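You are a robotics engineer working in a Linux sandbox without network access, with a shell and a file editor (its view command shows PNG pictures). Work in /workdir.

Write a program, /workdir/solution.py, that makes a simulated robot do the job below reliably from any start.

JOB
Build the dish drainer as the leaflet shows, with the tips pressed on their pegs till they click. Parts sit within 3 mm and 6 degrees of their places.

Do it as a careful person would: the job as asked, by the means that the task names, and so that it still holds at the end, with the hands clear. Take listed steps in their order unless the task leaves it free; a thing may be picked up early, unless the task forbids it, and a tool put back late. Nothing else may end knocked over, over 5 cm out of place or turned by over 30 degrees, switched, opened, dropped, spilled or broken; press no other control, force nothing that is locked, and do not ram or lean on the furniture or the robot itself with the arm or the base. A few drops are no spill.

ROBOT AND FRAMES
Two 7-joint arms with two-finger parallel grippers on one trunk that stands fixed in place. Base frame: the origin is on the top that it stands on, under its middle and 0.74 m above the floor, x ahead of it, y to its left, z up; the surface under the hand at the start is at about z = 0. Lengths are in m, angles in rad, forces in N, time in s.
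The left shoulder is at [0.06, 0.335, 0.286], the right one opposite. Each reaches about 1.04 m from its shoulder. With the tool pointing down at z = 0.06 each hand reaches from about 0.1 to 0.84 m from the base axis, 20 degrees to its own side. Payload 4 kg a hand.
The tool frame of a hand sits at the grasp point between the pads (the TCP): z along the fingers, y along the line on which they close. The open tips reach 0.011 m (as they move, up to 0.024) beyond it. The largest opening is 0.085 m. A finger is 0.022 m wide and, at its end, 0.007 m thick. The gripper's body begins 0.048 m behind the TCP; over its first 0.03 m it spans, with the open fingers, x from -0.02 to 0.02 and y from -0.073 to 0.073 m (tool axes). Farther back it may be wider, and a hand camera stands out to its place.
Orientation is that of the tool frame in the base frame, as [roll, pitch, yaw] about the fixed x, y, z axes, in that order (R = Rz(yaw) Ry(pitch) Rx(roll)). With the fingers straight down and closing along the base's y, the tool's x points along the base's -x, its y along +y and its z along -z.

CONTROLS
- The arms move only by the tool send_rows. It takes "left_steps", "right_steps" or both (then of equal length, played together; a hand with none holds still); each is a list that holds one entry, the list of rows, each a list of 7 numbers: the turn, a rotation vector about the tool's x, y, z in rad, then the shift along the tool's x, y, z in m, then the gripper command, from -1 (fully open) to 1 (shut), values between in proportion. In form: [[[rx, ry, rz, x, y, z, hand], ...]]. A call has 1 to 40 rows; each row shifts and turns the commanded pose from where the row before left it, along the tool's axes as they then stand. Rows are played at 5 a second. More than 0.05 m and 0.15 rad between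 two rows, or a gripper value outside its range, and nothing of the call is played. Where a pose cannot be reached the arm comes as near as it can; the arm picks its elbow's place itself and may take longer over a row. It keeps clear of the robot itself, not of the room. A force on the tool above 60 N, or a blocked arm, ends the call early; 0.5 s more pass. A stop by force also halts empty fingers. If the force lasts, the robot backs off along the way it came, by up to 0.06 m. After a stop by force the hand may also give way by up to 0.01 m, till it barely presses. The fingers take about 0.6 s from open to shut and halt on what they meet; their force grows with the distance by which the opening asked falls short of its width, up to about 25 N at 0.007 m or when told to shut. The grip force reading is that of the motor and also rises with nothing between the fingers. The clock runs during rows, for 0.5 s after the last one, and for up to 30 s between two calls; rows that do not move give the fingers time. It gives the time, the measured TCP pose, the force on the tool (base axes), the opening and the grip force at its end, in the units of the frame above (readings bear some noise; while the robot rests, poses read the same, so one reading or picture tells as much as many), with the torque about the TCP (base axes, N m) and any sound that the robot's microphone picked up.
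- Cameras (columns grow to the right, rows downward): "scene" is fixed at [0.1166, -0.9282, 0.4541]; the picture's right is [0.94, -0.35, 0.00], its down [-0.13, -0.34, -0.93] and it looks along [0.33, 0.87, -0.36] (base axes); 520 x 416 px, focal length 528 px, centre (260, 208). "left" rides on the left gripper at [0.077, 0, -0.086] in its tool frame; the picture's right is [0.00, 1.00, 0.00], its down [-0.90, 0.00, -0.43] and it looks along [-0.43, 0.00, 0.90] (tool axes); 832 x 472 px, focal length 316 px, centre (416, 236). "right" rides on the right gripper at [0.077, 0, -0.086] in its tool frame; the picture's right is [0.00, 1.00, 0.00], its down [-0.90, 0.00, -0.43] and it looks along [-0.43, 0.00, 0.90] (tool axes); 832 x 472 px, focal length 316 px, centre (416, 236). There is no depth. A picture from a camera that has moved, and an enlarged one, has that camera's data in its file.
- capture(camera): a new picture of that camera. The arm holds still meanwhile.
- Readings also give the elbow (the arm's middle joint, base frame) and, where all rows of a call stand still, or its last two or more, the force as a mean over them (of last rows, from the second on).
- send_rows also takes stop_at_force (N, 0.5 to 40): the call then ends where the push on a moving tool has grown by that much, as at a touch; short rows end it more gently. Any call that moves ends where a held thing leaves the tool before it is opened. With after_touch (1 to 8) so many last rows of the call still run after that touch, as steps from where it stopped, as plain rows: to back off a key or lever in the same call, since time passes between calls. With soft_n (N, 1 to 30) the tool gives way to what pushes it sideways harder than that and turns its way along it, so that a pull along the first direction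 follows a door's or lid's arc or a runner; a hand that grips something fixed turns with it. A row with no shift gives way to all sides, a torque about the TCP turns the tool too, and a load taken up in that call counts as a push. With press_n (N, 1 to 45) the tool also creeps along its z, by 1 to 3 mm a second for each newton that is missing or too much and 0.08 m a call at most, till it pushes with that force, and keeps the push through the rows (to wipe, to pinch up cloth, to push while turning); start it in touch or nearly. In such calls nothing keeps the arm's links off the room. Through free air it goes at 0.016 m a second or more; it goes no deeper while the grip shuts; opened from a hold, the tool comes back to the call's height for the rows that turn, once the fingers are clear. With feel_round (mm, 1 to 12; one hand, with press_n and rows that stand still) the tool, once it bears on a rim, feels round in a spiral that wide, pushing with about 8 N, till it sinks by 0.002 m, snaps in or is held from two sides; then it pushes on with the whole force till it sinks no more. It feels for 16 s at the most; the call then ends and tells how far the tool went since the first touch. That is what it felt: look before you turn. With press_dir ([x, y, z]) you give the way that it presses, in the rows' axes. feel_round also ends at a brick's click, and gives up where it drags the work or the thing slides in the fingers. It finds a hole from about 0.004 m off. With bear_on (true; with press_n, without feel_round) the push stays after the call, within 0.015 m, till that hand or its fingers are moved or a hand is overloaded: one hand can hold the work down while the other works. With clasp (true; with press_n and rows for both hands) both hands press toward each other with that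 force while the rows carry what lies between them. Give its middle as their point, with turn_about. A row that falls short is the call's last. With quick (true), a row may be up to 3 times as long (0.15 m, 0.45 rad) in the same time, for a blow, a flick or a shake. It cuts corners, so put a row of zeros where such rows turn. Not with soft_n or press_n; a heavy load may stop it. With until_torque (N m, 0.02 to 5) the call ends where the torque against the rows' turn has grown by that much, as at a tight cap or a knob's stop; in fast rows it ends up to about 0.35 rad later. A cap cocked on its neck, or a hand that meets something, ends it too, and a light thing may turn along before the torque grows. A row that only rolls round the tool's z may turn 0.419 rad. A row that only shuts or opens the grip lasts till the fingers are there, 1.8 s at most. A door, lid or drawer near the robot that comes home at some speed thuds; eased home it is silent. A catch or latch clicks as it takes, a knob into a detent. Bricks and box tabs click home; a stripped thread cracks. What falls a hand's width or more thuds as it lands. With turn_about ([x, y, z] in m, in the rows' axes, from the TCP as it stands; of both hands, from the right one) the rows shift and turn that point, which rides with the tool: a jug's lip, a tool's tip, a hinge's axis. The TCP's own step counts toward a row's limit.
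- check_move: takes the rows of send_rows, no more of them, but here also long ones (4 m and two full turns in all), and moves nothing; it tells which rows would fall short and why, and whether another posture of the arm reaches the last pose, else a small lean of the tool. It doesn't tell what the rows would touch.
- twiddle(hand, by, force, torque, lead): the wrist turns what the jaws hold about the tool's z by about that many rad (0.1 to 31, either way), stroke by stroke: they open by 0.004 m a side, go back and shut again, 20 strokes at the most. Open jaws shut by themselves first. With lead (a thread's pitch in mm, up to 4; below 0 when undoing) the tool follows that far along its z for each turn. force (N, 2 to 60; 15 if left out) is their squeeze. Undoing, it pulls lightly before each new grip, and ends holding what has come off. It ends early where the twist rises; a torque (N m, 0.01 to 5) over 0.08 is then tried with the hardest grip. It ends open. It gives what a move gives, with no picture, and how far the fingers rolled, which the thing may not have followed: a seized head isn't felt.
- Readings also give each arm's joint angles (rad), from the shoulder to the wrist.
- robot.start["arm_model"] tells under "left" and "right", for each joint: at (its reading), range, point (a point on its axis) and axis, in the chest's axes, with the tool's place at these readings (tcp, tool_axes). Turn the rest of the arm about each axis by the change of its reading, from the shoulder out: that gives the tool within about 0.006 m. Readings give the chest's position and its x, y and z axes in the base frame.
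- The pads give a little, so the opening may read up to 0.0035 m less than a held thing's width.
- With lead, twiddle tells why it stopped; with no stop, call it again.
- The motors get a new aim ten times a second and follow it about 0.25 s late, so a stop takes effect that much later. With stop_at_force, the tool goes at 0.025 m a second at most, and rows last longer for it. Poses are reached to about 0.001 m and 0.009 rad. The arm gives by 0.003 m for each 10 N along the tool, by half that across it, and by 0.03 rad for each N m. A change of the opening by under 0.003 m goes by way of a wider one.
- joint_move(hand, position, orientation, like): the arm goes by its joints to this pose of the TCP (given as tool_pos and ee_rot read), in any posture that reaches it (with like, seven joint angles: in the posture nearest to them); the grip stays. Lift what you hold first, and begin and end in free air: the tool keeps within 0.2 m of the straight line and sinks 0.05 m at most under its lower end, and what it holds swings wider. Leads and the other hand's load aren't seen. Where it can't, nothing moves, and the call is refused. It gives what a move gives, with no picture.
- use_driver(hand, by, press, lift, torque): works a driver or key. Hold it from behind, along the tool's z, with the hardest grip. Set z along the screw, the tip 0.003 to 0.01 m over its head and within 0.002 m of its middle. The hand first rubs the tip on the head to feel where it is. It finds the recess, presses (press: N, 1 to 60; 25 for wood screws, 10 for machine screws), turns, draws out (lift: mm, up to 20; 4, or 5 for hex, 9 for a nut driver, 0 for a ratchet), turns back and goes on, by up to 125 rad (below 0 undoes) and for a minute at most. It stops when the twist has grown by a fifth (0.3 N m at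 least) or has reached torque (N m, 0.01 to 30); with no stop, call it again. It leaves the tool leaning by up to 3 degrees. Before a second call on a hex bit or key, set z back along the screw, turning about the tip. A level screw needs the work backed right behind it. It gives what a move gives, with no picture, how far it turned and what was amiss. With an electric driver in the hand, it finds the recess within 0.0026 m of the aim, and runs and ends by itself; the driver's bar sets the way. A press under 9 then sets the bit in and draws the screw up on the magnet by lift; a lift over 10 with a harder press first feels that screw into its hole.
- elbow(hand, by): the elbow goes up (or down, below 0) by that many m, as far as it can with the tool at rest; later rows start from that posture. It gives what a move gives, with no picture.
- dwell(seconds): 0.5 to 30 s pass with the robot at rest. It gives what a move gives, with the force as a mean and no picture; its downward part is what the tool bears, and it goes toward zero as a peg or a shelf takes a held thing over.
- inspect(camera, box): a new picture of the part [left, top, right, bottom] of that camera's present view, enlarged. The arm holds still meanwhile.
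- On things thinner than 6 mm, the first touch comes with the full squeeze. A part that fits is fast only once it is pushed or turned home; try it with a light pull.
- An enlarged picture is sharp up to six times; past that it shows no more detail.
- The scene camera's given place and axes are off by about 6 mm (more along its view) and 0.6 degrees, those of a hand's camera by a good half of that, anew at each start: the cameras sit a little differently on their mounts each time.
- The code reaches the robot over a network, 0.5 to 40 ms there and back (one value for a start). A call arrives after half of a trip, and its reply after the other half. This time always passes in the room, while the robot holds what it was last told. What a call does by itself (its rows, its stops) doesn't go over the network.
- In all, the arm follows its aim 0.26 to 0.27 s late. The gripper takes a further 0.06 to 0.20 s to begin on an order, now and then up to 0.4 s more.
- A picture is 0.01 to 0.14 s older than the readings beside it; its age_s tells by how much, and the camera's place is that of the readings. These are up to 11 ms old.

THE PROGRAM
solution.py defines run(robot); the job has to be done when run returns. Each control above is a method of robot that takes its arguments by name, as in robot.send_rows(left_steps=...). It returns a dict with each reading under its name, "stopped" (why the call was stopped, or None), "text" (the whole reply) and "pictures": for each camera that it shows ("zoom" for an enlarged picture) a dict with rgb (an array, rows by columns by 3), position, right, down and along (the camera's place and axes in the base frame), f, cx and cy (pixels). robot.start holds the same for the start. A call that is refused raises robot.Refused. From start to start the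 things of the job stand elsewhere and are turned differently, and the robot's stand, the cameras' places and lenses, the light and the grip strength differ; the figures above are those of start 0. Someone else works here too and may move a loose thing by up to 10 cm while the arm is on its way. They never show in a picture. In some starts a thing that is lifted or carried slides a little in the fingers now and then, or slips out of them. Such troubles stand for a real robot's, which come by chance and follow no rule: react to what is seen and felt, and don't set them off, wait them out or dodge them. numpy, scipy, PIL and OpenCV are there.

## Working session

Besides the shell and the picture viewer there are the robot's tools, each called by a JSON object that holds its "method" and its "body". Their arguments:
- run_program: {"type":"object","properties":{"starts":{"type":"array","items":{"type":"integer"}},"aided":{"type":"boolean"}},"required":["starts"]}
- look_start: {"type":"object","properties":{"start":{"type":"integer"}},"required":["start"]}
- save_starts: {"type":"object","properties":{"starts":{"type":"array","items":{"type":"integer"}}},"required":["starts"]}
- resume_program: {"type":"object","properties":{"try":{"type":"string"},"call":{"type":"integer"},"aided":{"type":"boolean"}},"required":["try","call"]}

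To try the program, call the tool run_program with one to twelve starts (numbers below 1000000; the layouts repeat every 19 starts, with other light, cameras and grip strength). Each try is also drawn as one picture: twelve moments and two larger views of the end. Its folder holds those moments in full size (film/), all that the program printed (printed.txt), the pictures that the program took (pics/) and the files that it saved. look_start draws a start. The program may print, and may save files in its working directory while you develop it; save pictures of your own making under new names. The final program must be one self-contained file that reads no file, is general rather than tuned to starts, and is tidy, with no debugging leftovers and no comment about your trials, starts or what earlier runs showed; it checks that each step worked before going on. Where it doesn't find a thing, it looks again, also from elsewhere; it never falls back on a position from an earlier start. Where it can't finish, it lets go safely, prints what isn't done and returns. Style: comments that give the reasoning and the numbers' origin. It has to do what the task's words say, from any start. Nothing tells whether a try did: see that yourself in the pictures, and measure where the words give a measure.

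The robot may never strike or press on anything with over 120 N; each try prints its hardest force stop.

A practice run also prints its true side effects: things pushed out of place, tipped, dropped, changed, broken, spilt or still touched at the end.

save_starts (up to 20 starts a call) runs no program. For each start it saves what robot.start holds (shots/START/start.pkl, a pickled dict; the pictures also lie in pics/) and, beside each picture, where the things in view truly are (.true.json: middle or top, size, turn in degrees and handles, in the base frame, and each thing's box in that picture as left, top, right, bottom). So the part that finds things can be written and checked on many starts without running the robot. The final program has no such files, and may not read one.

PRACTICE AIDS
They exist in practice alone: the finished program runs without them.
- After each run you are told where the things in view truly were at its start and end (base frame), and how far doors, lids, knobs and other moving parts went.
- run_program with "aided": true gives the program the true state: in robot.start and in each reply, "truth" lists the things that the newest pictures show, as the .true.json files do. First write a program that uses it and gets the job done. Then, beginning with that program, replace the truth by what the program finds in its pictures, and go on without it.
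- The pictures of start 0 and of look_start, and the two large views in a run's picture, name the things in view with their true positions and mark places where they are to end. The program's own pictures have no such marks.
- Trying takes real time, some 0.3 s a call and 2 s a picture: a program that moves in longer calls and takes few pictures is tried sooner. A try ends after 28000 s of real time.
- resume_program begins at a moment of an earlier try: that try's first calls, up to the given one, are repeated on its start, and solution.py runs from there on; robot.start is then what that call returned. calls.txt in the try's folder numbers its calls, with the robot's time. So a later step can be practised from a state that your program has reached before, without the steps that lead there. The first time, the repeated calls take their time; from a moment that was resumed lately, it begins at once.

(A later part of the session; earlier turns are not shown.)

```bash
cd /workdir; cat dev/src/e_plan.py
```

```text
# ---------------------------------------------------------------------------------------------
# Choosing a grip, a way, a place to look from and a place to set a part down
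# ---------------------------------------------------------------------------------------------

ENTRY_ROOM, EXIT_ROOM = 12 * MM, 7 * MM  # by how much the fingers are wider than the part
HALF_FINGER = 11 * MM
WALL_X = 0.77  # the table ends at a wall 0.78 to 0.79 m ahead
ROOMY = 0.03  # more room than this is not worth anything
EASY, DEAREST = 8, 45  # costs of grips: one that needs no second thought, and the limit
MEETING = (0.40, 0.0, 0.22)  # where one hand passes a part to the other, well over the drainer
SIGHT_LINE = [Solid(rod((77, -86), (14, -4), 5))]  # from the camera to the fingertips


def clearance(shape, pose, cloud):
    """The least distance of a shape from table, wall and a cloud of points, up to ROOMY."""
    corners = apply(pose, np.vstack([solid.points for solid in shape]))
    low, high = corners.min(0), corners.max(0)
    least = min(ROOMY, low[2], WALL_X - high[0])
    if least > 0:
        near = apply(inverse(pose), cloud[((cloud > low - least) & (cloud < high + least)).all(1)])
        for solid in shape:
            points = near[np.abs(near - solid.centre).max(1) < solid.radius + max(least, 0)]
            if len(points) and solid.look != "hole":
                least = min(least, (points @ solid.planes[:, :3].T + solid.planes[:, 3]).max(1).min())
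    return least


def hand_clearance(pose, opening, cloud):
    """The hand's body is known less well than its fingers, so it keeps 8 mm more."""
    fingers = clearance(finger_shape(round(opening / MM)), pose, cloud)
    return fingers if fingers < 0 else min(fingers, clearance(HAND_SHAPE, pose, cloud) - 8 * MM)


def cloud_of(things):
    return np.vstack([thing.surface() for thing in things])


class Site:
    """Where a part can be pinched, in the part's frame and in mm. The fingers close along the
    frame's y and come from its z, or slanted from there; their foremost corner passes the point
    by `depth`. A `flat` site is for a part that lies so low that they have to touch the floor."""

    def __init__(self, point, closing, toward, width, depth, cost, flat=False):
        self.frame = shift(*np.array(point) * MM)
        self.frame[:3, :3] = np.c_[np.cross(closing, toward), closing, toward]
        self.width, self.depth, self.cost, self.flat = width * MM, depth * MM, cost, flat

    def tool(self, slant):
        """The tool's pose. If the finger's middle can't come over the point, its corner does."""
        sine = abs(np.sin(slant))
        inward = min(HALF_FINGER, self.depth / max(2 * sine, 1e-9))
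        bite = (self.depth - inward * sine) / np.cos(slant)
        return (self.frame @ turn(y=slant) @ HAND_DOWN
                @ shift((HALF_FINGER - inward) * np.sign(slant), 0, bite - finger_reach(self.width)))


def firm_sites(kind):
    """The grips with which a part is put in: from above, and a lying tip from its side."""
    x, y, z = np.eye(3)
    if kind == "rail":
        return [Site((along, 0, 14), y, z, 22, depth, abs(along) / 40 + (9 - depth) / 3)
                for along in range(-72, 73, 18) for depth in (9, 6)]
    if kind == "tip":
        return [Site((0, 0, 12), y, z, 21, 7, 0), Site((0, 0, 12), y, z, 21, 4.5, 1.5),
                Site((0, 0, 9), y, x, 21, 7.5, 3)]
    point, width, depth = {"low hoop": ((0, 0, 70), 12, 12), "tall hoop": ((0, 0, 105), 12, 12),
                           "peg": ((0, 0, 85), 12, 14), "cup": ((0, 23.5, 68), 3, 12),
                           "divider": ((0, 0, 80), 4, 12)}[kind]
    return [Site(point, y, z, width, depth - less, less / 3) for less in (0, 3)]


def spare_sites(kind):
    """The grips with which a part that has fallen over is taken up."""
    x, y, z = np.eye(3)
    if kind == "rail":
        return [Site((along, 3, 11), z, y, 22, 7, abs(along) / 40) for along in (45, -45, 80, -80)]
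    if kind.endswith("hoop"):
        top = HOOP_HEIGHT[kind]
        legs = [Site((s * 50, 0, top - below), *turn(z=roll * DEG)[:3, :2].T, 6, 3.2,
                     abs(roll) / 40 + (below - 32) / 20, True)
                for s in (-1, 1) for below in (32, 55) for roll in (0, -45, 45)]
        return legs + [Site((0, 0, top), *turn(x=roll * DEG)[:3, 1:3].T, 12, 5, 2, True)
                       for roll in (45, 90, 135)]
    if kind == "peg":
        return [Site((0, 0, up), y, x, width, width / 2 - 1, abs(up - 52) / 30, True)
                for up, width in ((52, 12), (22, 16), (85, 12))]
    if kind == "tip":
        return [Site((0, 0, 7), y, -z, 21, 8, 0), Site((0, 0, 10), z, x, 20, 7.5, 1)]
    if kind == "cup":
        return ([Site((63.5, 0, 70), x, z, 3, 9, 0), Site((30, 10, 40), z, y, 79.5, 6, 1)]
                + [Site(point, y, toward, 50, 12, 0)
                   for point, toward in (((0, 0, 14), -z), ((35, 0, 14), -z), ((50, 0, 30), x))])
    return [Site((0, 0, up), x, y, 42, 0.6, abs(up - 40) / 20, True) for up in (40, 18, 75)]


def likenesses(kind, pose, flipped=False):
    """The poses in which a part looks and fits as in this one. A rail and a divider are also the
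    same when `flipped` over; of a round part that lies, one likeness has its y level."""
    count = 24 if kind in ROUND_KINDS else 2
    if kind in ROUND_KINDS and abs(pose[2, 2]) < 0.99:
        pose = pose @ turn(z=np.arctan2(pose[2, 1], pose[2, 0]))
    poses = [pose @ turn(z=2 * np.pi * k / count) for k in range(count)]
    if flipped and kind in ("rail", "divider"):
        poses += [like @ about(shift(*BODIES[kind][2][:3, 3]), HAND_DOWN) for like in poses]
    return poses


class Grip:
    """One way to take a part and bring it to a goal."""

    def __init__(self, arm, thing, site, tool, cost, picking, placing):
        self.arm, self.thing, self.site, self.cost = arm, thing, site, cost
        self.held = inverse(tool)  # the part's pose in the tool frame
        # The part's poses; how wide the fingers come; how far over its goal the part is let go.
        self.start, self.opening, _ = picking
        self.goal, _, self.short = placing

    def tool_for(self, pose):
        """The tool's pose that has the part at this one."""
        return pose @ inverse(self.held)


def pose_cost(arm, pose):
    """Best is an upright hand on its own side, well inside its reach and far from the wrist's
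    stop and from poses that have failed."""
    slant = np.pi - lean(pose)
    if slant > 80 * DEG or not arm.can_take(pose):
        return np.inf
    radius, _, winding = arm.polar(pose)
    failures = sum(distance(pose, other) < 0.1 and angle_between(pose, other) < 10 * DEG
                   for other in arm.failed)
    return (slant / (25 * DEG) + (max(slant - 30 * DEG, 0) / (20 * DEG)) ** 2 + 3 * abs(pose[2, 1])
            + (max(0.32 - radius, radius - 0.6, 0) / 0.06) ** 2
            + (max(-arm.sign * pose[1, 3] - 0.05, 0) / 0.09) ** 2
            + 0.3 * abs(winding - np.pi / 2) / np.pi + max(abs(winding - np.pi) - 2.1, 0)
            + 4 * failures)


def best_end(arm, ends, tool, width, ways, cloud, limit):
    """Of the poses `ends` of a part, the one at which the hand (`tool`, in the part's frame) fits
    best. Shut, it goes straight up or down; open, along its fingers. `ways` lists (opening, height
    over the end, cost). Gives the cost and (end, opening, height), or None for these."""
    options = [(pose_cost(arm, end @ tool), end) for end in ends]
    options = [(cost + extra, end, opening, short) for cost, end in options
               for opening, short, extra in ways if cost + extra < limit]
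    best = None
    for cost, end, opening, short in sorted(options, key=lambda option: option[0]):
        if cost >= limit:
            break
        pose = raised(end @ tool, short)
        checks = ([(raised(pose, up), width) for up in (0, 0.02, 0.05)]
                  + [(backed(pose, back), opening) for back in (0, 0.015, 0.04, 0.07)])
        room = ROOMY
        for check in checks:
            if room > MM:
                room = min(room, hand_clearance(*check, cloud))
        if room > MM:
            cost += max(4.9 * MM - room, 0) / (2 * MM) + 2 * (clearance(SIGHT_LINE, pose, cloud) < 0)
            if cost < limit:
                limit, best = cost, (end, opening, short)
    return limit, best


def choose_grip(arms, thing, sites, goals, cloud, limit, may_fall=False):
    """The cheapest grip with which an arm gets at both the part and one of the goals, or None.
    If the part `may_fall` the last few millimetres, the fingers needn't fit in at the goal."""
    starts = likenesses(thing.kind, thing.pose, True)
    own = Thing(thing.kind, shift(z=1)).surface()
    options = []
    for site, slant in itertools.product(sites, np.arange(-60, 61, 15) * DEG):
        tool = site.tool(slant)
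        # The camera can't see a long part's foot behind the fingers.
        behind = 0 if thing.kind == "rail" else max(-inverse(tool)[0, 3] - 0.015, 0) / 0.015
        by_corner = site.flat * abs(slant) / (10 * DEG)  # slanted, only a finger's corner gets so low
        options.append((site.cost + behind + by_corner, abs(slant) / (25 * DEG), site, tool))
    best = None
    for cost, least_more, site, tool in sorted(options, key=lambda option: option[0] + option[1]):
        if cost + least_more >= limit:
            break
        wide, narrow = [min(site.width + room, FULL_OPENING) for room in (ENTRY_ROOM, EXIT_ROOM)]
        if any(hand_clearance(raised(backed(tool, back), 1), narrow, own) < MM for back in (0, 0.015)):
            continue
        falls = [(narrow, short * MM, short / 3) for short in ((0, 6, 11) if may_fall else (0,))]
        for arm in arms:
            first, picking = best_end(arm, starts, tool, site.width, [(wide, 0, 0), (narrow, 0, 1.5)],
                                      cloud, limit - cost)
            if picking:
                second, placing = best_end(arm, goals, tool, site.width, falls, cloud,
                                           limit - cost - first)
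                if placing:
                    limit = cost + first + second
                    best = Grip(arm, thing, site, tool, limit, picking, placing)
    return best


def seat_grip(arms, thing, home, cloud, limit=DEAREST):
    return choose_grip(arms, thing, firm_sites(thing.kind), likenesses(thing.kind, home), cloud, limit)


def handover_grip(arms, thing, home, cloud, limit=DEAREST):
    """A grip that holds a part out, its top leaning toward the other hand, so that this one can
    take it to its home. Its cost is that of both grips."""
    middle = inverse(shift(*BODIES[thing.kind][2][:3, 3]))
    offers = []
    for (giver, taker), site in itertools.product((arms, arms[::-1]), spare_sites(thing.kind)):
        goals = [shift(*MEETING) @ turn(x=-taker.sign * 45 * DEG) @ turn(z=spin * DEG) @ middle
                 for spin in range(0, 360, 30)]
        offers.append((choose_grip([giver], thing, [site], goals, cloud, limit), taker))
    best = None
    for grip, taker in sorted((offer for offer in offers if offer[0]), key=lambda offer: offer[0].cost):
        hand = Thing("hand", grip.tool_for(grip.goal),
                     finger_shape(round(grip.opening / MM)) + HAND_SHAPE)
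        onward = seat_grip([taker], Thing(thing.kind, grip.goal), home,
                           np.vstack([cloud, hand.surface()]), min(limit - grip.cost, 2 * EASY))
        if onward:
            grip.cost += onward.cost
            limit, best = grip.cost, grip
    return best


def stopover_grip(arms, thing, home, cloud, area):
    """A grip that lays a part on a free spot from where it can be taken to its home."""
    turns = [np.eye(4)] if thing.kind in ON_THE_TABLE else []
    turns += ([turn(y=-np.pi / 2)] if thing.kind in ROUND_KINDS
              else [turn(x=np.pi / 2), turn(x=-np.pi / 2)])
    sites = firm_sites(thing.kind) + spare_sites(thing.kind)
    for turned in turns:
        goals = free_poses(thing.kind, turned, area, cloud)
        for _ in range(8):
            grip = choose_grip(arms, thing, sites, goals, cloud, DEAREST, may_fall=True)
            if grip is None:
                break
            laid = Thing(thing.kind, grip.goal)
            if any(plan(arms, laid, home, cloud, 3 * EASY) for plan in (seat_grip, handover_grip)):
                return grip
            goals = [goal for goal in goals if goal is not grip.goal]
    return None


def free_poses(kind, turned, area, cloud):
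    """Poses on the table for a part that is turned so: for each of twelve headings, the two
    places with most room round it near the middle of the arms' reach."""
    taken = KDTree(cloud[:, :2])
    rest = resting(kind, turned)
    points = Thing(kind, rest).surface()
    points = points[::len(points) // 60 + 1]
    spots = np.mgrid[0.2:0.6:0.025, area[0][1] + 0.12:area[1][1] - 0.1:0.025].reshape(2, -1).T
    poses = []
    for yaw in np.arange(12) * np.pi / 6:
        footprint = apply(turn(z=yaw), points)[:, :2]
        room = taken.query(spots[:, None] + footprint, distance_upper_bound=0.09)[0].min(1)
        worth = np.where(room > 0.015, np.minimum(room, 0.09), -9)
        worth -= 0.12 * np.linalg.norm((spots - [0.38, 0]) * [2, 1], axis=1)
        for _ in range(2):
            if worth.max() > -1:
                spot = spots[worth.argmax()]
                poses.append(shift(*spot) @ turn(z=yaw) @ rest)
                worth[np.linalg.norm(spots - spot, axis=1) < 0.2] = -9
    return poses


def viewpoint(arm, target, away, winding, cloud):
    """A pose with the fingers pointing at the target from about `away`, with room round the hand
    and about this winding; slanted or further off where that is needed."""
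    x, y, _ = target - arm.shoulder
    yaw = np.arctan2(y, x) + arm.sign * winding * DEG
    tilts = [(0, 0)] + [slant * DEG * np.array([np.cos(way), np.sin(way)])
                        for slant in (15, 30) for way in np.arange(8) * np.pi / 4]
    poses = [backed(tool_pose(target, yaw, tilt), away + more)
             for tilt in tilts for more in (0, 0.05, 0.1)]
    costs = [pose_cost(arm, pose) + 30 * np.linalg.norm(pose[:3, 3] - target) for pose in poses]
    for k in np.argsort(costs):
        if costs[k] < np.inf and hand_clearance(poses[k], arm.opening, cloud) > 0.018:
            return poses[k]
    return None


def route(arm, goal, cloud, load, lowest=0.0):
    """Three lists of poses that lead up, round the shoulder and down to the goal, as low as leaves
    2 cm of room, or else 1 cm. `load` is the shape of what is held, in the tool frame."""
    start = arm.pose
    heights = np.arange(max(min(max(start[2, 3], goal[2, 3]), 0.2), lowest), 0.52, 0.025)
    for room, height in itertools.product((0.02, 0.008), heights):
        rise, descent = [[end] + [arm.within_reach(pose) for pose in
                                  straight(end, raised(end, max(height - end[2, 3], 0)), 0.03)]
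                         for end in (start, goal)]
        way = arm.swing(rise[-1], descent[-1])
        if all(hand_clearance(pose, arm.opening, cloud) > room - 5 * MM
               and (not load or clearance(load, pose, cloud) > room) for pose in way[::-1]):
            return rise[1:], way, descent[::-1]
    raise Trouble("there is no free way for the hand")
```

```bash
cd /workdir; cat dev/src/f_bench.py
```

```text
# ---------------------------------------------------------------------------------------------
# The drainer's seats, and what is known of the table
# ---------------------------------------------------------------------------------------------

HOLE_DEPTH = 22
TIP_BORE = 14.4


class Seat:
    """A place in the drainer. `depth` is how far its part sinks from the first touch till home."""

    def __init__(self, name, kind, depth_mm, offset, on=()):
        self.name, self.kind, self.depth = name, kind, depth_mm * MM
        self.offset = offset
        self.on = on  # the seats whose parts carry this one; the tray if there are none
        self.part = None
        self.clicked = False
        self.done = False

    def bases(self, tray):
        return [seat.part for seat in self.on] or [tray]

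    def pose(self, tray):
        if len(self.on) < 2:
            return self.bases(tray)[0].pose @ self.offset
        a, b = [(nearest_like("rail", rail.pose, tray.pose) @ self.offset)[:3, 3]
                for rail in self.bases(tray)]
        return shift(*(a + b) / 2) @ turn(z=np.arctan2(b[1] - a[1], b[0] - a[0]))


def leaflet_seats():
    """The seats in the leaflet's order. Each hoop goes in while one of its sides is still free."""
    def at(x=0.0, y=0.0, z=0.0, yaw=0.0):
        return shift(x * MM, y * MM, z * MM) @ turn(z=yaw * DEG)

    rails = [Seat(f"rail {k + 1}", "rail", 29 - FLOOR, at(RAIL_X, s * RAIL_Y, FLOOR))
             for k, s in enumerate((1, -1))]
    hoops = [Seat(f"hoop {k + 3}", "low hoop" if k > 0 else "tall hoop", HOLE_DEPTH,
                  at(k * HOOP_PITCH, 0, 22 - HOLE_DEPTH), rails) for k in (1, 0, -1, -2, 2)]
    pegs = [Seat(f"peg {k + 1}", "peg", 30 - FLOOR, at(SOCKET_X, s * SOCKET_Y, FLOOR))
            for k, s in enumerate((1, 0, -1))]
    tips = [Seat(f"tip {k + 1}", "tip", TIP_BORE, at(z=100 - TIP_BORE), [peg])
            for k, peg in enumerate(pegs)]
    cup = Seat("cup", "cup", 20 - FLOOR, at(CUP_X, 0, FLOOR, 90))
    dividers = [Seat(f"divider {k + 1}", "divider", 76.5, at(s * SLOT_Y, 0, 3, 90), [cup])
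                for k, s in enumerate((1, -1))]
    return rails + hoops + pegs + tips + [cup] + dividers


def nearest_like(kind, goal, pose):
    """Of the poses that are as good as `goal` for such a part, the one nearest to `pose`."""
    angle = heading(inverse(goal) @ pose)
    return goal @ turn(z=angle if kind in ROUND_KINDS else np.round(angle / np.pi) * np.pi)


def box_round(pose, half_x, half_y, heights):
    return apply(pose, block(half_x, half_y, heights) * MM)


def camera_down(x, y, height, yaw):
    """The tool's pose with its camera at this place, looking straight down."""
    pose = tool_pose([0, 0, 0], yaw) @ turn(y=np.arctan2(0.43, 0.90))
    return shift(*(np.array([x, y, height]) - apply(pose, [0.077, 0, -0.086]))) @ pose


# Camera places (x, y, winding in degrees), 0.47 m up, that together show the whole table, and a
# second set for what the first leaves hidden.
SURVEYS = [{"left": [(0.38, 0.30, 270), (0.38, 0.36, 90), (0.38, 0.08, 90)],
            "right": [(0.38, -0.50, 270), (0.38, -0.38, 90), (0.38, -0.12, 90)]},
           {"left": [(0.52, 0.35, 180), (0.30, 0.15, 120), (0.50, 0.10, 90)],
            "right": [(0.55, -0.45, 180), (0.30, -0.55, 120), (0.28, -0.15, 120), (0.52, -0.2, 90)]}]
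EMPTY = 1.2 * MM  # the thinnest thing held, the cup's wall, reads 2.6 mm


class Bench:
    """The arms and the things round them: moves among these, and looks that keep track of them."""

    def __init__(self, robot):
        self.state = dict(robot.start)
        self.arms = [Arm(robot, self.state, side) for side in ("left", "right")]
        self.seats = leaflet_seats()
        self.area = (np.array([0.03, -0.75]), np.array([WALL_X, 0.55]))
        self.tray = None
        self.tray_for = {}  # where each arm found it
        self.seen_by = None  # the arm whose measure of the drainer holds now
        self.fixtures = [Thing("robot", np.eye(4), ROBOT_SHAPE)]
        self.loose = []
        self.astray = None  # a part that has to be looked for, at the pose where it last was
        self.working = None
        self.grip = None  # while a part is held

    def drainer(self):
        return [thing for thing in [self.tray] + [seat.part for seat in self.seats] if thing]

    def things(self, but=None):
        """All that is known to be in the working arm's way."""
        hands = [arm.hand() for arm in self.arms if self.is_out(arm) and arm is not self.working]
        return [thing for thing in self.drainer() + self.loose + self.fixtures + hands
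                if thing is not but]

    def shift_drainer(self, change):
        for thing in self.drainer():
            thing.pose = change @ thing.pose

    def lose(self, thing, text):
        """Notes that a part has to be looked for, and gives the trouble to raise."""
        self.loose = [other for other in self.loose if other is not thing]
        self.astray = thing
        return Trouble(text)

    # Getting about

    def check_hold(self):
        grip = self.grip
        if grip:
            grip.thing.pose = grip.arm.pose @ grip.held
            if grip.arm.opening < EMPTY:
                note('  DROPPED !!', pp(grip.thing.pose), grip.arm.opening, self.state['clock'])  # LOG
                self.grip = None
                raise self.lose(grip.thing, "it slipped out of the fingers")

    def move(self, arm, poses):
        stopped = arm.follow(poses)
        if stopped:
            arm.follow([])  # the fingers need a moment to show whether they are empty
        self.check_hold()
        if stopped:
            raise Trouble(f"the {arm.side} arm was stopped on its way: {stopped}")

    def go(self, arm, goal):
        """Takes the hand to a pose, over all that is on the table."""
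        grip = self.grip if self.grip and self.grip.arm is arm else None
        load = moved(grip.thing.shape, grip.held) if grip else ()
        cloud = cloud_of(self.things(grip and grip.thing))
        way = sum(route(arm, goal, cloud, load), [])
        if (arm.has_strayed() and not grip) or not arm.reaches(way):
            # A move by the joints may sink by 0.05 m; from 0.33 m it still clears the leaflet.
            note('    by joints !!', arm.read('joint angles'))  # LOG
            rise, _, way = route(arm, goal, cloud, load, 0.33)
            self.move(arm, rise)
            arm.unfold(way[0])
        self.move(arm, way)
        if distance(arm.pose, goal) > 8 * MM or angle_between(arm.pose, goal) > 3 * DEG:
            arm.failed.append(goal)
            raise Trouble(f"the {arm.side} arm fell short of its pose")

    def rest_pose(self, arm):
        return camera_down(0.36, arm.sign * 0.42, 0.47, arm.sign * np.pi / 2)

    def is_out(self, arm):
        return distance(arm.pose, self.rest_pose(arm)) > 0.03

    def other(self, arm):
        return self.arms[arm is self.arms[0]]

    def take_over(self, arm):
        """Clears the other arm away unless it holds a part. The arms disagree by a millimetre or
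        two about where the tray is, so the drainer is shifted to where this one found it."""
        other = self.other(arm)
        if self.is_out(other) and not (self.grip and self.grip.arm is other):
            self.working = other
            self.go(other, self.rest_pose(other))
        if len(self.tray_for) == 2:
            self.shift_drainer(self.tray_for[arm] @ inverse(self.tray_for[self.seen_by]))
        self.working = self.seen_by = arm

    def unfold(self):
        for arm in self.arms:
            arm.follow(straight(arm.pose, raised(arm.pose, max(0.40 - arm.pose[2, 3], 0)), 0.04))
        for arm in sorted(self.arms, key=lambda arm: -abs(arm.pose[1, 3])):
            arm.unfold(self.rest_pose(arm))

    # Looking

    def survey(self, spots):
        views = []
        for arm in sorted(self.arms, key=lambda arm: self.working not in (None, arm)):
            self.take_over(arm)
            arm.set_opening(FULL_OPENING)
            for x, y, winding in spots[arm.side]:
                self.go(arm, camera_down(x, y, 0.47, arm.sign * winding * DEG))
                views.append(arm.look())
        return views

    def look_from(self, target, away, windings, points=None):
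        """The working arm's views of a target, one for each winding that it has room for."""
        arm, views = self.working, []
        for winding in windings:
            cloud = cloud_of(self.things(self.grip and self.grip.thing))
            pose = viewpoint(arm, target, away, winding, cloud)
            if pose is not None:
                self.go(arm, pose)
                views.append(arm.look(points))
        return views

    def look_round(self, target, away, points=None):
        """Views of a target from three sides, by an arm that is near it."""
        if not self.grip:
            far = self.working.sign * target[1] < -0.08
            self.take_over(self.other(self.working) if far else self.working)
            self.working.set_opening(FULL_OPENING)
        wound = self.working.polar(self.working.pose)[2] > np.pi
        return self.look_from(target, away, (60, 180, 300)[::-1 if wound else 1], points)

    def calibrate(self, arm):
        """Looks at the tray from four sides and two heights, since errors of the camera's mount
        turn with the hand and errors of its aim grow with the distance."""
        self.take_over(arm)
        views = []
        for winding, height, x, half in ((60, 0.25, 0, 175), (140, 0.11, 90, 80),
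                                         (220, 0.25, 0, 175), (300, 0.11, 90, 80)):
            middle = self.tray.pose @ shift(x * MM)
            views += self.look_from(middle[:3, 3], height, [winding],
                                    box_round(middle, half, 80, (20,)))
        share = calibrate(arm.lens, self.tray, views, self.things())
        note('calibrated', arm.side, len(views), share, pp(self.tray.pose), step_of(arm.lens.offset) * 1000, arm.lens.scale * 100)  # LOG
        self.tray_for[arm] = self.tray.pose
        return share > 0.6

    def take_stock(self, views):
        """Finds the holders and the parts that are not known yet; tells whether all are now. The
        large things come first, so that no bit of them is taken for a small one."""
        def count(kind):
            return sum(thing.kind == kind for thing in self.things())

        for holder in [holder for holder in SLOTS if not count(holder)]:
            for full in find_upright("full " + holder, 1, views, self.things(), self.area):
                parts = [Thing(kind, full.pose @ slot) for kind, slot in SLOTS[holder]]
                self.fixtures.append(Thing(holder, full.pose))
                self.loose += parts
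                for part in parts:
                    part.holder = self.fixtures[-1]
                    refit(part, views, self.things(), 3)
        for kind, wanted in ON_THE_TABLE.items():
            if count(kind) < wanted:
                self.loose += find_upright(kind, wanted - count(kind), views, self.things(), self.area)
        return len(self.loose) == len(self.seats)

    def get_bearings(self):
        self.unfold()
        views = []
        for spots in SURVEYS:
            views += self.survey(spots)
            # The dark tray and the pale leaflet stand out less from the table than the parts do.
            trays = find_upright("tray and rim", 1, views, self.things(), self.area, 0.28)
            if trays:
                break
        else:
            raise Trouble("the tray was not found")
        self.tray = Thing("tray", trays[0].pose)
        x, y, _ = self.tray.pose[:3, 3]
        # This table ends 0.58 m right of the tray; the neighbour's things begin 0.55 m left of it.
        self.area = (np.array([0.03, y - 0.6]), np.array([WALL_X, y + 0.52]))
        self.fixtures.append(Thing("neighbour", shift(x, y)))
        self.fixtures += find_upright("leaflet", 1, views, self.things(), self.area, 0.2)
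        for arm in self.arms[::-1]:
            if not (self.calibrate(arm) or self.calibrate(arm)):
                raise Trouble(f"the {arm.side} camera's pictures of the tray don't agree")
        if not self.take_stock(views):
            self.take_stock(views + self.survey(SURVEYS[1]))

    def follow_drainer(self, view):
        """Follows the drainer if it was pushed a little; tells whether it may be there still."""
        to_tray = inverse(self.tray.pose)
        whole = Thing("drainer", self.tray.pose, [
            solid for thing in self.drainer() for solid in moved(thing.shape, to_tray @ thing.pose)
            if solid.stuff != "steel"])
        others = [thing for thing in self.things() if thing not in self.drainer()]
        pose, share, length = fit(whole, [view], others, spread_of(3, 3, yaw=1), 5 * MM)
        note('  drainer', (pp(pose) - pp(whole.pose))[[0, 1, 5]], share, length, '!!' if share < 0.45 else '')  # LOG
        if share > 0.4:
            self.shift_drainer(pose @ to_tray)
        return share > 0.4 or length < 0.15

    def find_drainer_again(self):
        place = self.tray.pose[:3, 3]
        views = self.look_round(place, 0.3)
        others = [thing for thing in self.things() if thing not in self.drainer()]
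        for tray in find_upright("tray and rim", 1, views, others, area_round(place, 0.15), 0.28):
            self.shift_drainer(nearest_like("tray", tray.pose, self.tray.pose) @ inverse(self.tray.pose))
        for view in views:
            self.follow_drainer(view)

    def pin_down(self, kind, poses):
        """Looks closely at a place where a part may lie, and gives the part if it does."""
        middle = apply(poses[0], BODIES[kind][2][:3, 3])
        size = np.linalg.norm(Thing(kind, poses[0]).corners() - middle, axis=1).max()
        half = size / MM + 15
        views = self.look_round(middle, 0.09 + size, box_round(shift(*middle), half, half, (-half, half)))
        if len(views) < 2:
            return None
        closer = guesses(kind, views, self.things(), area_round(middle, size + 0.02))
        value, thing = settle_on(kind, poses[:1] + (closer or [poses])[0], views, self.things())
        thing.pose = max(likenesses(kind, thing.pose, True), key=lambda pose: pose[2, 2].round(3))
        return thing if value > 0.55 else None

    def find_holder_again(self, part, views, area):
        """Looks for a part's holder with all that stood in it, since it may have been moved as a
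        whole. Tells whether the part is in it still."""
        holder = part.holder
        parts = [part] + [thing for thing in self.loose if thing.holder is holder]
        kind = f"full {holder.kind} with " + ", ".join(sorted(thing.kind for thing in parts))
        SHAPES.setdefault(kind, sum((moved(thing.shape, inverse(holder.pose) @ thing.pose)
                                     for thing in parts), holder.shape))
        others = [thing for thing in self.things() if thing not in parts + [holder]]
        for found in find_upright(kind, 1, views, others, area):
            change = found.pose @ inverse(holder.pose)
            for thing in parts + [holder]:
                thing.pose = change @ thing.pose
            return refit(part, views, self.things(), 3) > LIKELY
        return False

    def search(self):
        """Looks for the part that is astray, which may lie any way: where it was, round that
        place, then over the whole table."""
        lost, self.astray = self.astray, None
        kind = lost.kind
        place = np.r_[np.clip(lost.middle()[:2], *self.area), 0]
        views = self.look_round(place, 0.3)
        area = np.clip(area_round(place, 0.25), *self.area)
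        if lost.holder and self.find_holder_again(lost, views, area):
            self.loose.append(lost)
            return
        unmoved = [[lost.pose]] if settle_on(kind, [lost.pose], views, self.things())[0] > 0.5 else []
        for spots in [None] + SURVEYS:
            if spots:
                views, area, unmoved = views + self.survey(spots), self.area, []
            for poses in unmoved + guesses(kind, views, self.things(), area):
                thing = self.pin_down(kind, poses)
                if thing:
                    self.loose.append(thing)
                    return
        raise DeadEnd(f"the {kind} that is missing was not found")
```

```bash
cd /workdir; cat dev/src/g_job.py; cat dev/hooks.py dev/drops.py
```

```text
# ---------------------------------------------------------------------------------------------
# The job
# ---------------------------------------------------------------------------------------------

ATTEMPTS = 10
WELL_PLACED, TOLERANCE = 2.3 * MM, 3 * MM  # a part that is further off than the first is set right
# The aim is good to about a millimetre. If it misses twice, it is shifted by this much (mm).
NUDGES = [(0, 0), (0, 0), (0, 1), (0, -1), (1, 0), (-1, 0)]


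class Job(Bench):
    # Taking a part and letting it go

    def reach_in(self, grip, goal):
        """Brings the open fingers round a part, by feel for the last 32 mm."""
        arm = grip.arm
        self.move(arm, straight(arm.pose, backed(goal, 0.032), 0.02))
        arm.settle(backed(goal, 0.032), within=0.8 * MM)
        if not arm.feel(goal[:3, 3] - arm.pose[:3, 3], 6) and distance(arm.pose, goal) > 3 * MM:
            arm.settle(goal, within=1.5 * MM)
        if distance(arm.pose, goal) > 4 * MM:
            note('  blocked !!', (arm.pose - goal)[:3, 3] * 1000)  # LOG
            arm.failed.append(goal)
            raise self.lose(grip.thing, "the fingers met something on their way to it")

    def shut(self, grip, goal):
        arm = grip.arm
        if grip.site.flat:
            arm.feel([0, 0, -3 * MM], 2, MM)
        arm.set_opening(0)
        note('  closed', arm.opening * 1000, arm.read('grip_force'), arm.read('force'), (arm.pose - goal)[:3, 3] * 1000)  # LOG
        if arm.opening < EMPTY or abs(arm.opening - grip.site.width) > 3.5 * MM:
            arm.set_opening(grip.opening)
            raise self.lose(grip.thing, "the fingers did not shut on it")
        # The pads square the part up and centre it; along them it stays where it was.
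        grip.held = shift(*(inverse(arm.pose) @ goal)[:3, 3] * [1, 0, 1]) @ grip.held
        grip.thing.holder = None
        self.grip = grip

    def take(self, grip):
        """Grips a part and lifts it. Someone may move it meanwhile, so it is looked at from close
        by and once more between the fingers."""
        arm, thing = grip.arm, grip.thing
        note('  grip', arm.side, 'cost', grip.cost, 'site', grip.site.frame[:3, 3] * 1000, grip.opening * 1000, grip.short * 1000, pp(grip.tool_for(grip.start)), pp(grip.tool_for(grip.goal)), self.state['clock'])  # LOG
        thing.pose = grip.start
        self.take_over(arm)
        arm.set_opening(grip.opening)
        self.go(arm, backed(grip.tool_for(thing.pose), 0.07))
        view = arm.look(thing.corners())
        refit(thing, [view], self.things(), 6)
        note('  pre-pick', pp(inverse(grip.start) @ thing.pose))  # LOG
        if is_gone(thing, [view], self.things()):
            raise self.lose(thing, "it is not where it was")
        grip.start, goal = thing.pose, grip.tool_for(thing.pose)
        if hand_clearance(goal, grip.opening, cloud_of(self.things(thing))) < -MM:
            raise Trouble("the hand has no room there")
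        self.reach_in(grip, goal)
        if is_gone(thing, [arm.look(thing.corners())], self.things(), 0.6):  # it is dark there
            raise self.lose(thing, "it is not between the fingers")
        self.shut(grip, goal)
        stuck = arm.feel([0, 0, 0.035], 20, 5 * MM)
        self.move(arm, [])
        if stuck:
            arm.failed.append(goal)
            self.let_go()
            raise self.lose(thing, "it is caught on something")

    def withdraw(self, grip):
        arm = grip.arm
        arm.set_opening(min(grip.site.width + EXIT_ROOM, FULL_OPENING))
        self.move(arm, straight(arm.pose, backed(arm.pose, 0.07), 0.015))

    def let_go(self):
        grip, self.grip = self.grip, None
        grip.thing.pose = grip.arm.pose @ grip.held
        self.withdraw(grip)

    def hand_over(self, seat):
        """Passes the held part to the other hand, which takes it from its top."""
        given = self.grip
        thing, arm = given.thing, self.other(given.arm)
        self.go(given.arm, given.tool_for(given.goal))
        self.measure_held(given.arm.look(), True)
        self.take_over(arm)
        grip = seat_grip([arm], thing, seat.pose(self.tray), cloud_of(self.things(thing)))
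        if grip is None:
            raise Trouble("the other hand can't take it over")
        note('  taker', arm.side, 'cost', grip.cost, 'site', grip.site.frame[:3, 3] * 1000, pp(grip.tool_for(grip.start)), pp(grip.tool_for(grip.goal)), self.state['clock'])  # LOG
        likeness = inverse(thing.pose) @ grip.start
        arm.set_opening(grip.opening)
        self.go(arm, backed(grip.tool_for(grip.start), 0.07))
        self.measure_held(arm.look(thing.corners()), True)
        goal = grip.tool_for(thing.pose @ likeness)
        self.reach_in(grip, goal)
        self.shut(grip, goal)
        # If it should not go in, it can't be set down where it was taken.
        spots = free_poses(thing.kind, np.eye(4), self.area, cloud_of(self.things(thing)))
        grip.start = min(spots, key=lambda spot: pose_cost(arm, grip.tool_for(spot)))
        self.withdraw(given)
        self.take_over(arm)

    def measure_held(self, view, search):
        """Finds the part in the fingers. Between flat pads it can slide and pitch; it can also
        roll on a hoop's round sleeve or in a small pinch. `search` is for when it may have done
        so. Gives the share of its outline that lies on edges."""
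        grip = self.grip
        thing, pads = grip.thing, grip.site.frame
        believed = grip.arm.pose @ grip.held
        loose = thing.kind.endswith("hoop") or grip.site.flat
        rolls = (0, -4, 4, -8, 8, -13, 13) if loose and thing.kind != "peg" else (0,)
        starts = [believed] + [believed @ shift(z=-3 * MM) @ about(pads, turn(roll * DEG, pitch * DEG))
                               for roll in rolls for pitch in (0, -8, 8) if search]
        spread = spread_of(2, 0.7, 2, 3 if loose else 0.7, 3.5, 1.5 if grip.site.flat else 0.7)
        thing.pose, share, length = best_fit(thing.kind, starts, [view], self.things(thing),
                                             spread * (1 if search else 0.6), pads)
        change = step_of(inverse(believed @ pads) @ thing.pose @ pads)  # LOG
        note('  held', change * [1e3, 1e3, 1e3, 57.3, 57.3, 57.3], share, length, view.number, '!!' if np.abs(change / spread_of(2, 2, 2, 2.5, 2.5, 2.5)).max() > 1 else '')  # LOG
        grip.held = inverse(grip.arm.pose) @ thing.pose
        return share

    def sink(self, goal, height, force, stride):
        """Lowers the part to `height` over where the tool's pose `goal` has it, or till it meets
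        something. Gives how far over that place it then is."""
        grip = self.grip
        foot = grip.held[:3, 3]

        def gap():
            return apply(grip.arm.pose, foot)[2] - apply(goal, foot)[2]

        if gap() > height:
            grip.arm.feel([0, 0, height - gap()], force, stride)
            self.check_hold()
        note('  sink', round(height * 1000), force, '->', (apply(grip.arm.pose, foot) - apply(goal, foot)) * 1000, grip.arm.read('force'))  # LOG
        return gap()

    def set_down(self, pose, short=0.0):
        """Puts the held part down at a pose outside the drainer. It may tip or roll there, so it
        has to be looked for afterwards."""
        grip = self.grip
        self.take_over(grip.arm)
        self.go(grip.arm, raised(grip.tool_for(pose), 0.04))
        self.measure_held(grip.arm.look(), True)
        goal = grip.tool_for(pose)
        grip.arm.settle(raised(goal, 0.03), grip.held[:3, 3])
        self.sink(goal, short or -2 * MM, 3, 2 * MM)
        self.lose(grip.thing, "")
        self.let_go()

    # Putting it in

    def home_for(self, seat, thing):
        return nearest_like(seat.kind, seat.pose(self.tray), thing.pose)

    def aim(self, seat, nudge):
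        """Measures the part in the fingers and its seat in one enlarged picture, so that the
        errors of arm and camera cancel, and puts the part 4 mm over the seat's mouth. Gives the
        tool's pose with the part at home."""
        grip = self.grip
        arm, thing = grip.arm, grip.thing
        for _ in range(3):
            home = self.home_for(seat, thing)
            before = grip.tool_for(home)
            view = arm.look(np.vstack([thing.corners(), Thing(thing.kind, home).corners(),
                                       box_round(home, 45, 45, (20,))]))
            if self.measure_held(view, False) < 0.7:
                self.measure_held(view, True)
            for base in seat.bases(self.tray):
                pose, share, length = fit(base, [view], self.things(), spread_of(1.5, 1.5, yaw=0.4),
                                          2.5 * MM, shift(*home[:3, 3]))
                note('  base', base.kind, (pp(pose) - pp(base.pose))[[0, 1, 5]], share, length)  # LOG
                if share > 0.6:
                    base.pose = pose
            goal = grip.tool_for(self.home_for(seat, thing))
            aside = shift(*home[:3, :2] @ nudge * MM)
            arm.settle(aside @ raised(goal, seat.depth + 0.004), grip.held[:3, 3])
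            self.check_hold()
            if distance(goal, before) < 2 * MM:
                break
        return goal

    def enter(self, seat, goal):
        """Tells whether the part went 5 mm into its seat."""
        inside = seat.depth - 5 * MM
        if self.sink(goal, inside, 3, 1.2 * MM) < inside + 1.5 * MM:
            return True
        note('  on the rim !!')  # LOG
        if seat.kind.endswith("hoop"):
            # Feeling round would turn it in the fingers; a little more push may slide it in.
            return self.sink(goal, inside, 6, 1.2 * MM) < inside + 1.5 * MM
        self.grip.arm.press(3, 2, feel_round=3)
        return self.sink(goal, inside, 3, 1.2 * MM) < inside + 2.5 * MM

    def push_home(self, seat, goal):
        """Brings a part that has entered its seat down. Tells whether it may be let go."""
        arm = self.grip.arm
        if seat.kind == "tip":
            # Lifting a tip that is on would draw the peg out, so it is let go in any case.
            arm.heard = ""
            for force in (4, 10, 14, 18, 24):
                if "snap" not in arm.heard:
                    self.sink(goal, -8 * MM if force > 4 else 0, force, 2 * MM)
            seat.clicked = "snap" in arm.heard
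            return True
        # The arm drifts sideways under load, so the last bit is taken slowly and lightly.
        for _ in range(3):
            if self.sink(goal, 3 * MM, 5, 2.5 * MM) < 4.5 * MM \
                    and self.sink(goal, -2 * MM, 2.5, 1 * MM) < 2.5 * MM:
                break
            note('  stuck !!')  # LOG
            arm.press(4, 6, soft_n=1.5)
        else:
            return False
        if seat.kind.endswith("hoop"):
            # The holes' play lets a hoop lean by 4 degrees. A slight twist lays its legs along
            # the holes' walls, and it then stays upright.
            arm.twist(0.12)
        return True

    def place(self, seat):
        grip = self.grip
        arm = grip.arm
        for attempt, nudge in enumerate(NUDGES):
            over = raised(grip.tool_for(nearest_like(seat.kind, seat.pose(self.tray), grip.goal)),
                          seat.depth + 0.04)
            if attempt == 0 or distance(arm.pose, over) > 0.03:
                self.go(arm, over)
            view = arm.look()
            self.measure_held(view, True)
            if not self.follow_drainer(view) and attempt % 2 == 0:
                self.find_drainer_again()
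                continue
            over = raised(grip.tool_for(self.home_for(seat, grip.thing)), seat.depth + 0.008)
            self.move(arm, straight(arm.pose, over, 0.012, 0.05))
            goal = self.aim(seat, nudge)
            if self.enter(seat, goal) and self.push_home(seat, goal):
                return
            note('  again !!')  # LOG
            height = goal[2, 3] + seat.depth + 0.03 - arm.pose[2, 3]
            self.move(arm, straight(arm.pose, raised(arm.pose, height), 0.005))
        arm.failed.append(over)
        raise Trouble("it does not go in")

    # Checking it

    def misfit(self, seat, thing, views):
        """Finds a part in its seat and gives how far its middle is from its place, or None if the
        views show that it isn't there."""
        home = self.home_for(seat, thing)
        pivot = shift(z=seat.depth / 2)
        hoop = thing.kind.endswith("hoop")
        starts = [home @ about(pivot, turn(x=roll * DEG)) for roll in ((0, -3, 3) if hoop else (0,))]
        spread = spread_of(1, 1, 0.7, 2, 1, 0 if thing.kind in ROUND_KINDS else 2)
        pose, share, length = best_fit(thing.kind, starts + [thing.pose], views, self.things(thing),
                                       spread, pivot)
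        seen = Thing(thing.kind, pose)
        miss = np.linalg.norm(seen.middle() - Thing(thing.kind, home).middle())
        note('  placed', seat.name, pp(inverse(home) @ pose), 'miss', miss * 1000, share, length, '!!' if miss > WELL_PLACED else '')  # LOG
        if is_gone(seen, views, self.things(thing)):
            return None
        # A part that sits well stands level, whatever tilt the fit has left.
        thing.pose = pose if hoop or miss > WELL_PLACED else shift(*(pose - home)[:2, 3]) @ home
        return miss

    def correct(self, seat, thing):
        """Takes hold of a part that stands badly in its seat and pushes it home again. The fingers
        come upright, halfway between where it is and where it belongs."""
        home = self.home_for(seat, thing)
        upright = Thing(thing.kind, raised(home, max(thing.pose[2, 3] - home[2, 3], 0)))
        grip = choose_grip(self.arms, upright, firm_sites(thing.kind), [home],
                           cloud_of(self.things(thing)), EASY)
        if grip is None:
            note('  no grip to correct !!')  # LOG
            return False
        arm, grip.thing = grip.arm, thing
        note('  correcting', arm.side, grip.cost, grip.opening)  # LOG
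        pinch = apply(grip.start, grip.site.frame[:3, 3])
        aside = (apply(thing.pose @ inverse(upright.pose), pinch) - pinch) * [0.5, 0.5, 1]
        pick = shift(*aside) @ grip.tool_for(grip.start)
        self.take_over(arm)
        arm.set_opening(grip.opening)
        self.go(arm, backed(pick, 0.05))
        self.reach_in(grip, pick)
        self.shut(grip, pick)
        self.check_hold()
        goal = grip.tool_for(self.home_for(seat, thing))
        arm.settle(raised(goal, max(arm.pose[2, 3] - goal[2, 3], 2 * MM)))
        self.push_home(seat, goal)
        self.let_go()
        return True

    def finish(self, seat, thing, views=None):
        """Checks a part that is in its seat and sets it right."""
        miss = 0.0
        for attempt in range(4):
            if seat.clicked:
                thing.pose, miss = seat.pose(self.tray), 0.0
                break
            miss = self.misfit(seat, thing, views or [self.working.look(thing.corners())])
            if miss is None:
                raise self.lose(thing, "it is not in its seat")
            good = miss < WELL_PLACED and seat.kind != "tip"
            if good or attempt == 3 or not self.correct(seat, thing):
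                break
            views = None
        self.loose.remove(thing)
        seat.part = thing
        seat.done = miss < TOLERANCE and (seat.clicked or seat.kind != "tip")

    # Choosing what to do next

    def is_in(self, seat, thing):
        x, y, z = (thing.pose - seat.pose(self.tray))[:3, 3]
        return lean(thing.pose) < 12 * DEG and np.hypot(x, y) < 6 * MM and z < seat.depth - 4 * MM

    def next_grip(self, seat, parts):
        """The best grip on one of the parts, and where it leads: to the "seat", to the other
        "hand" or to the "table". A part that has fallen over or onto the tray comes first, since
        it may be in the way."""
        home = seat.pose(self.tray)
        fallen = [thing for thing in parts if lean(thing.pose) > 15 * DEG or (
            np.abs(apply(inverse(self.tray.pose), thing.middle())[:2]) < (0.18, 0.105)).all()]
        for group in (fallen, [thing for thing in parts if thing not in fallen]):
            clouds = [cloud_of(self.things(thing)) for thing in group]
            best, limit = None, DEAREST
            for plan, leads_to in ((seat_grip, "seat"), (handover_grip, "hand")):
                for thing, cloud in zip(group, clouds):
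                    grip = plan(self.arms, thing, home, cloud, limit)
                    if grip:
                        best, limit = (grip, leads_to), grip.cost
                if limit < EASY:
                    break
            for thing, cloud in zip(group, clouds):
                if limit > 3 * EASY:
                    grip = stopover_grip(self.arms, thing, home, cloud, self.area)
                    if grip and grip.cost + EASY < limit or grip and not best:
                        return grip, "table"
            if best:
                return best
        self.lose(parts[0], "")
        raise DeadEnd("there is none that a hand can get at")

    def advance(self, seat):
        """Does the next thing that brings a part nearer to the seat."""
        if self.grip:
            self.set_down(self.grip.start)
        if not self.astray and not any(thing.kind == seat.kind for thing in self.loose):
            self.astray = Thing(seat.kind, self.tray.pose)
        if self.astray:
            self.search()
        self.take_over(self.working)
        parts = [thing for thing in self.loose if thing.kind == seat.kind]
        for thing in parts:
            if self.is_in(seat, thing):
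                return self.finish(seat, thing, self.look_round(thing.middle(), 0.14, thing.corners()))
        if parts:
            grip, leads_to = self.next_grip(seat, parts)
            note('  leads to', leads_to) if leads_to != 'seat' else None  # LOG
            self.take(grip)
            if leads_to == "table":
                return self.set_down(grip.goal, grip.short)
            if leads_to == "hand":
                self.hand_over(seat)
            self.place(seat)
            self.let_go()
            self.finish(seat, grip.thing)

    def fill(self, seat):
        dead_ends = 0
        for _ in range(ATTEMPTS):
            if seat.part or dead_ends == 2:
                return
            try:
                self.advance(seat)
            except Trouble as trouble:
                print(f"{seat.name}: {trouble}")
                dead_ends += isinstance(trouble, DeadEnd)
                arm = self.working
                if not (self.grip and self.grip.arm is arm) and self.is_out(arm):
                    arm.follow(straight(arm.pose, backed(arm.pose, 0.05), 0.015))
                checkpoint(self.working.robot, self, 'trouble')  # LOG

    def inspect(self):
        """Later work may have shifted a part, so those that carry no others are looked at again
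        at the end. The tips are known to be on by their clicks."""
        views = self.look_round(self.tray.middle(), 0.24, box_round(self.tray.pose, 175, 100, (0, 115)))
        for view in views:
            self.follow_drainer(view)
        bases = [base for seat in self.seats if seat.part for base in seat.on]
        for seat in self.seats:
            if seat.part and not seat.clicked and seat not in bases:
                miss = self.misfit(seat, seat.part, views)
                if miss is None or miss > TOLERANCE:
                    self.loose.append(seat.part)
                    seat.part, seat.done = None, False
                    self.fill(seat)

    def stand_clear(self):
        """Lets go of what may still be held, once it bears on something, and parks the hand."""
        if self.grip:
            self.grip.arm.feel([0, 0, -self.grip.arm.pose[2, 3]], 3)
            self.let_go()
        if self.working:
            self.take_over(self.working)
            self.go(self.working, self.rest_pose(self.working))

    def build(self):
        self.get_bearings()
        for seat in self.seats:
            checkpoint(self.working.robot, self, seat.name)  # LOG
            note(seat.name)  # LOG
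            if all(base.part for base in seat.on):
                self.fill(seat)
        if self.grip:
            self.set_down(self.grip.start)
        checkpoint(self.working.robot, self, 'inspect')  # LOG
        self.inspect()


def run(robot):
    robot = Counting(robot)  # LOG
    job = Job(robot)
    for step in (job.build, job.stand_clear):
        try:
            step()
        except Trouble as trouble:
            print(trouble)
    undone = [seat.name for seat in job.seats if not seat.done]
    print(f"Not done: {', '.join(undone)}." if undone else "The drainer is built.")


# ---- practice only ----
import pickle, time
_t0 = time.time()
_look = Arm.look
_count = [0]
_tag = ['']
def _saving_look(self, points=None):
    v = _look(self, points)
    _count[0] += 1
    v.number = _count[0]
    pickle.dump(dict(side=self.side, jpg=cv2.imencode('.jpg', v.rgb.astype(np.uint8), [cv2.IMWRITE_JPEG_QUALITY, 98, cv2.IMWRITE_JPEG_SAMPLING_FACTOR, cv2.IMWRITE_JPEG_SAMPLING_FACTOR_444])[1], stated=v.stated, f=v.stated_focal, centre=v.centre, tool=v.tool, opening=self.opening, offset=self.lens.offset, scale=self.lens.scale, tag=_tag[0]), open(f'v{_count[0]:03d}.pkl', 'wb'))
    return v
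Arm.look = _saving_look
np.set_printoptions(suppress=True, precision=4, linewidth=200)
_print = print
def note(*a):
    with open('log.txt','a') as f: _print(*[np.round(x,2) if isinstance(x,(np.ndarray,float,np.floating)) else x for x in a], file=f)
def print(*a):
    note('PRINT', *a); _print(*[str(x)[:90] for x in a])
def pp(pose):
    return np.r_[pose[:3,3]*1000, Rotation.from_matrix(pose[:3,:3]).as_euler('xyz')/DEG]
def from_truth(truth):
    names={'drainer rail':'rail','tall plate hoop':'tall hoop','low plate hoop':'low hoop','glass peg':'peg','peg tip':'tip','cutlery cup':'cup','cup divider':'divider'}
    out=[]
    for t in truth:
        k=names.get(t['name'])
        if k: out.append(Thing(k,shift(t['centre'][0],t['centre'][1],t['foot_top_z'][0])@turn(z=(t['yaw']+(90 if k=='cup' else 0))*DEG)))
    return out

_fit = fit
_fits = []
def fit(thing, views, others, spread, reach=4 * MM, frame=None):
    r = _fit(thing, views, others, spread, reach, frame)
    with open('fits.pkl', 'ab') as f:
        pickle.dump(dict(kind=thing.kind, start=thing.pose, views=[v.number for v in views], others=[(o.kind, o.pose) for o in others if o is not thing], spread=spread, reach=reach, frame=frame, result=r), f)
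    return r

import base64, zlib, io
class Counting:
    def __init__(self, robot, n=0): self._r = robot; self.calls = n; self.start = robot.start; self.Refused = robot.Refused
    def __getattr__(self, name):
        f = getattr(self._r, name)
        def g(*a, **k):
            self.calls += 1
            return f(*a, **k)
        return g
class _P(pickle.Pickler):
    def persistent_id(self, o):
        if isinstance(o, Counting): return ('robot',)
        if isinstance(o, list):
            for k, v in SHAPES.items():
                if o is v: return ('shape', k)
        if isinstance(o, type) and globals().get(o.__name__) is o and o.__name__ in ('Job','Arm','Lens','Thing','Seat','Solid','Grip','View','Site'): return ('class', o.__name__)
        if isinstance(o, np.ndarray) and o.ndim == 3 and o.size > 100000: return ('image', o.shape)
def checkpoint(robot, obj, name=''):
    b = io.BytesIO(); _P(b).dump(obj)
    open(f'ck{robot.calls:04d}.bin', 'wb').write(zlib.compress(b.getvalue()))
    note('CHECKPOINT', robot.calls, name, 'real', int(time.time() - _t0))
def restore(robot, text):
    class U(pickle.Unpickler):
        def persistent_load(self, p):
            return robot if p[0] == 'robot' else SHAPES[p[1]] if p[0] == 'shape' else globals()[p[1]] if p[0] == 'class' else np.zeros(p[1], np.uint8)
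    return U(io.BytesIO(zlib.decompress(base64.b64decode(text)))).load()

# ---- practice only: lets parts fall on purpose, to try the recovery ----
import os, traceback
_rng = np.random.default_rng()
DROP = dict(kinds=(), armed=False, done=set(), limit=2100)
_follow = Arm.follow
def follow(self, poses):
    if DROP['armed'] and len(poses) > 4:
        DROP['armed'] = False
        rows = self.rows(poses) + [STILL + [self.grip_order]] * 3
        k = int(_rng.integers(0, len(rows) - 6))
        for row in rows[k:k + 4]:
            row[6] = float(1 - 2 * (self.opening + 0.014) / FULL_OPENING)
        note('  LET FALL at row', k, 'of', len(rows))
        return self.send(rows)
    return _follow(self, poses)
Arm.follow = follow
_place = Job.place
def place(self, seat):
    if seat.kind in DROP['kinds'] and seat.name not in DROP['done']:
        DROP['done'].add(seat.name); DROP['armed'] = True
    return _place(self, seat)
Job.place = place
_advance = Job.advance
def advance(self, seat):
    if time.time() - _t0 > DROP['limit']: raise TimeoutError
    return _advance(self, seat)
Job.advance = advance
def run(robot):
    robot = Counting(robot); job = Job(robot)
    mode = MODES[int(_rng.integers(len(MODES)))]
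    note('MODE', mode, os.getcwd())
    DROP['kinds'], skip = mode
    _fill = job.fill
    try:
        job.get_bearings()
        for seat in job.seats:
            if seat.kind in skip: continue
            checkpoint(robot, job, seat.name); note(seat.name)
            if all(base.part for base in seat.on): job.fill(seat)
        job.stand_clear()
    except TimeoutError: print('time limit')
    except Exception: note(traceback.format_exc()); print('CRASH')
    print('done:', *[s.name for s in job.seats if s.done])
HOOPS = ('low hoop', 'tall hoop')
MODES = [(HOOPS + ('rail',), ()), (HOOPS, ()), (('peg', 'tip', 'cup', 'divider'), HOOPS + ('rail',)), (('tip', 'cup', 'divider'), HOOPS + ('rail',))]
```

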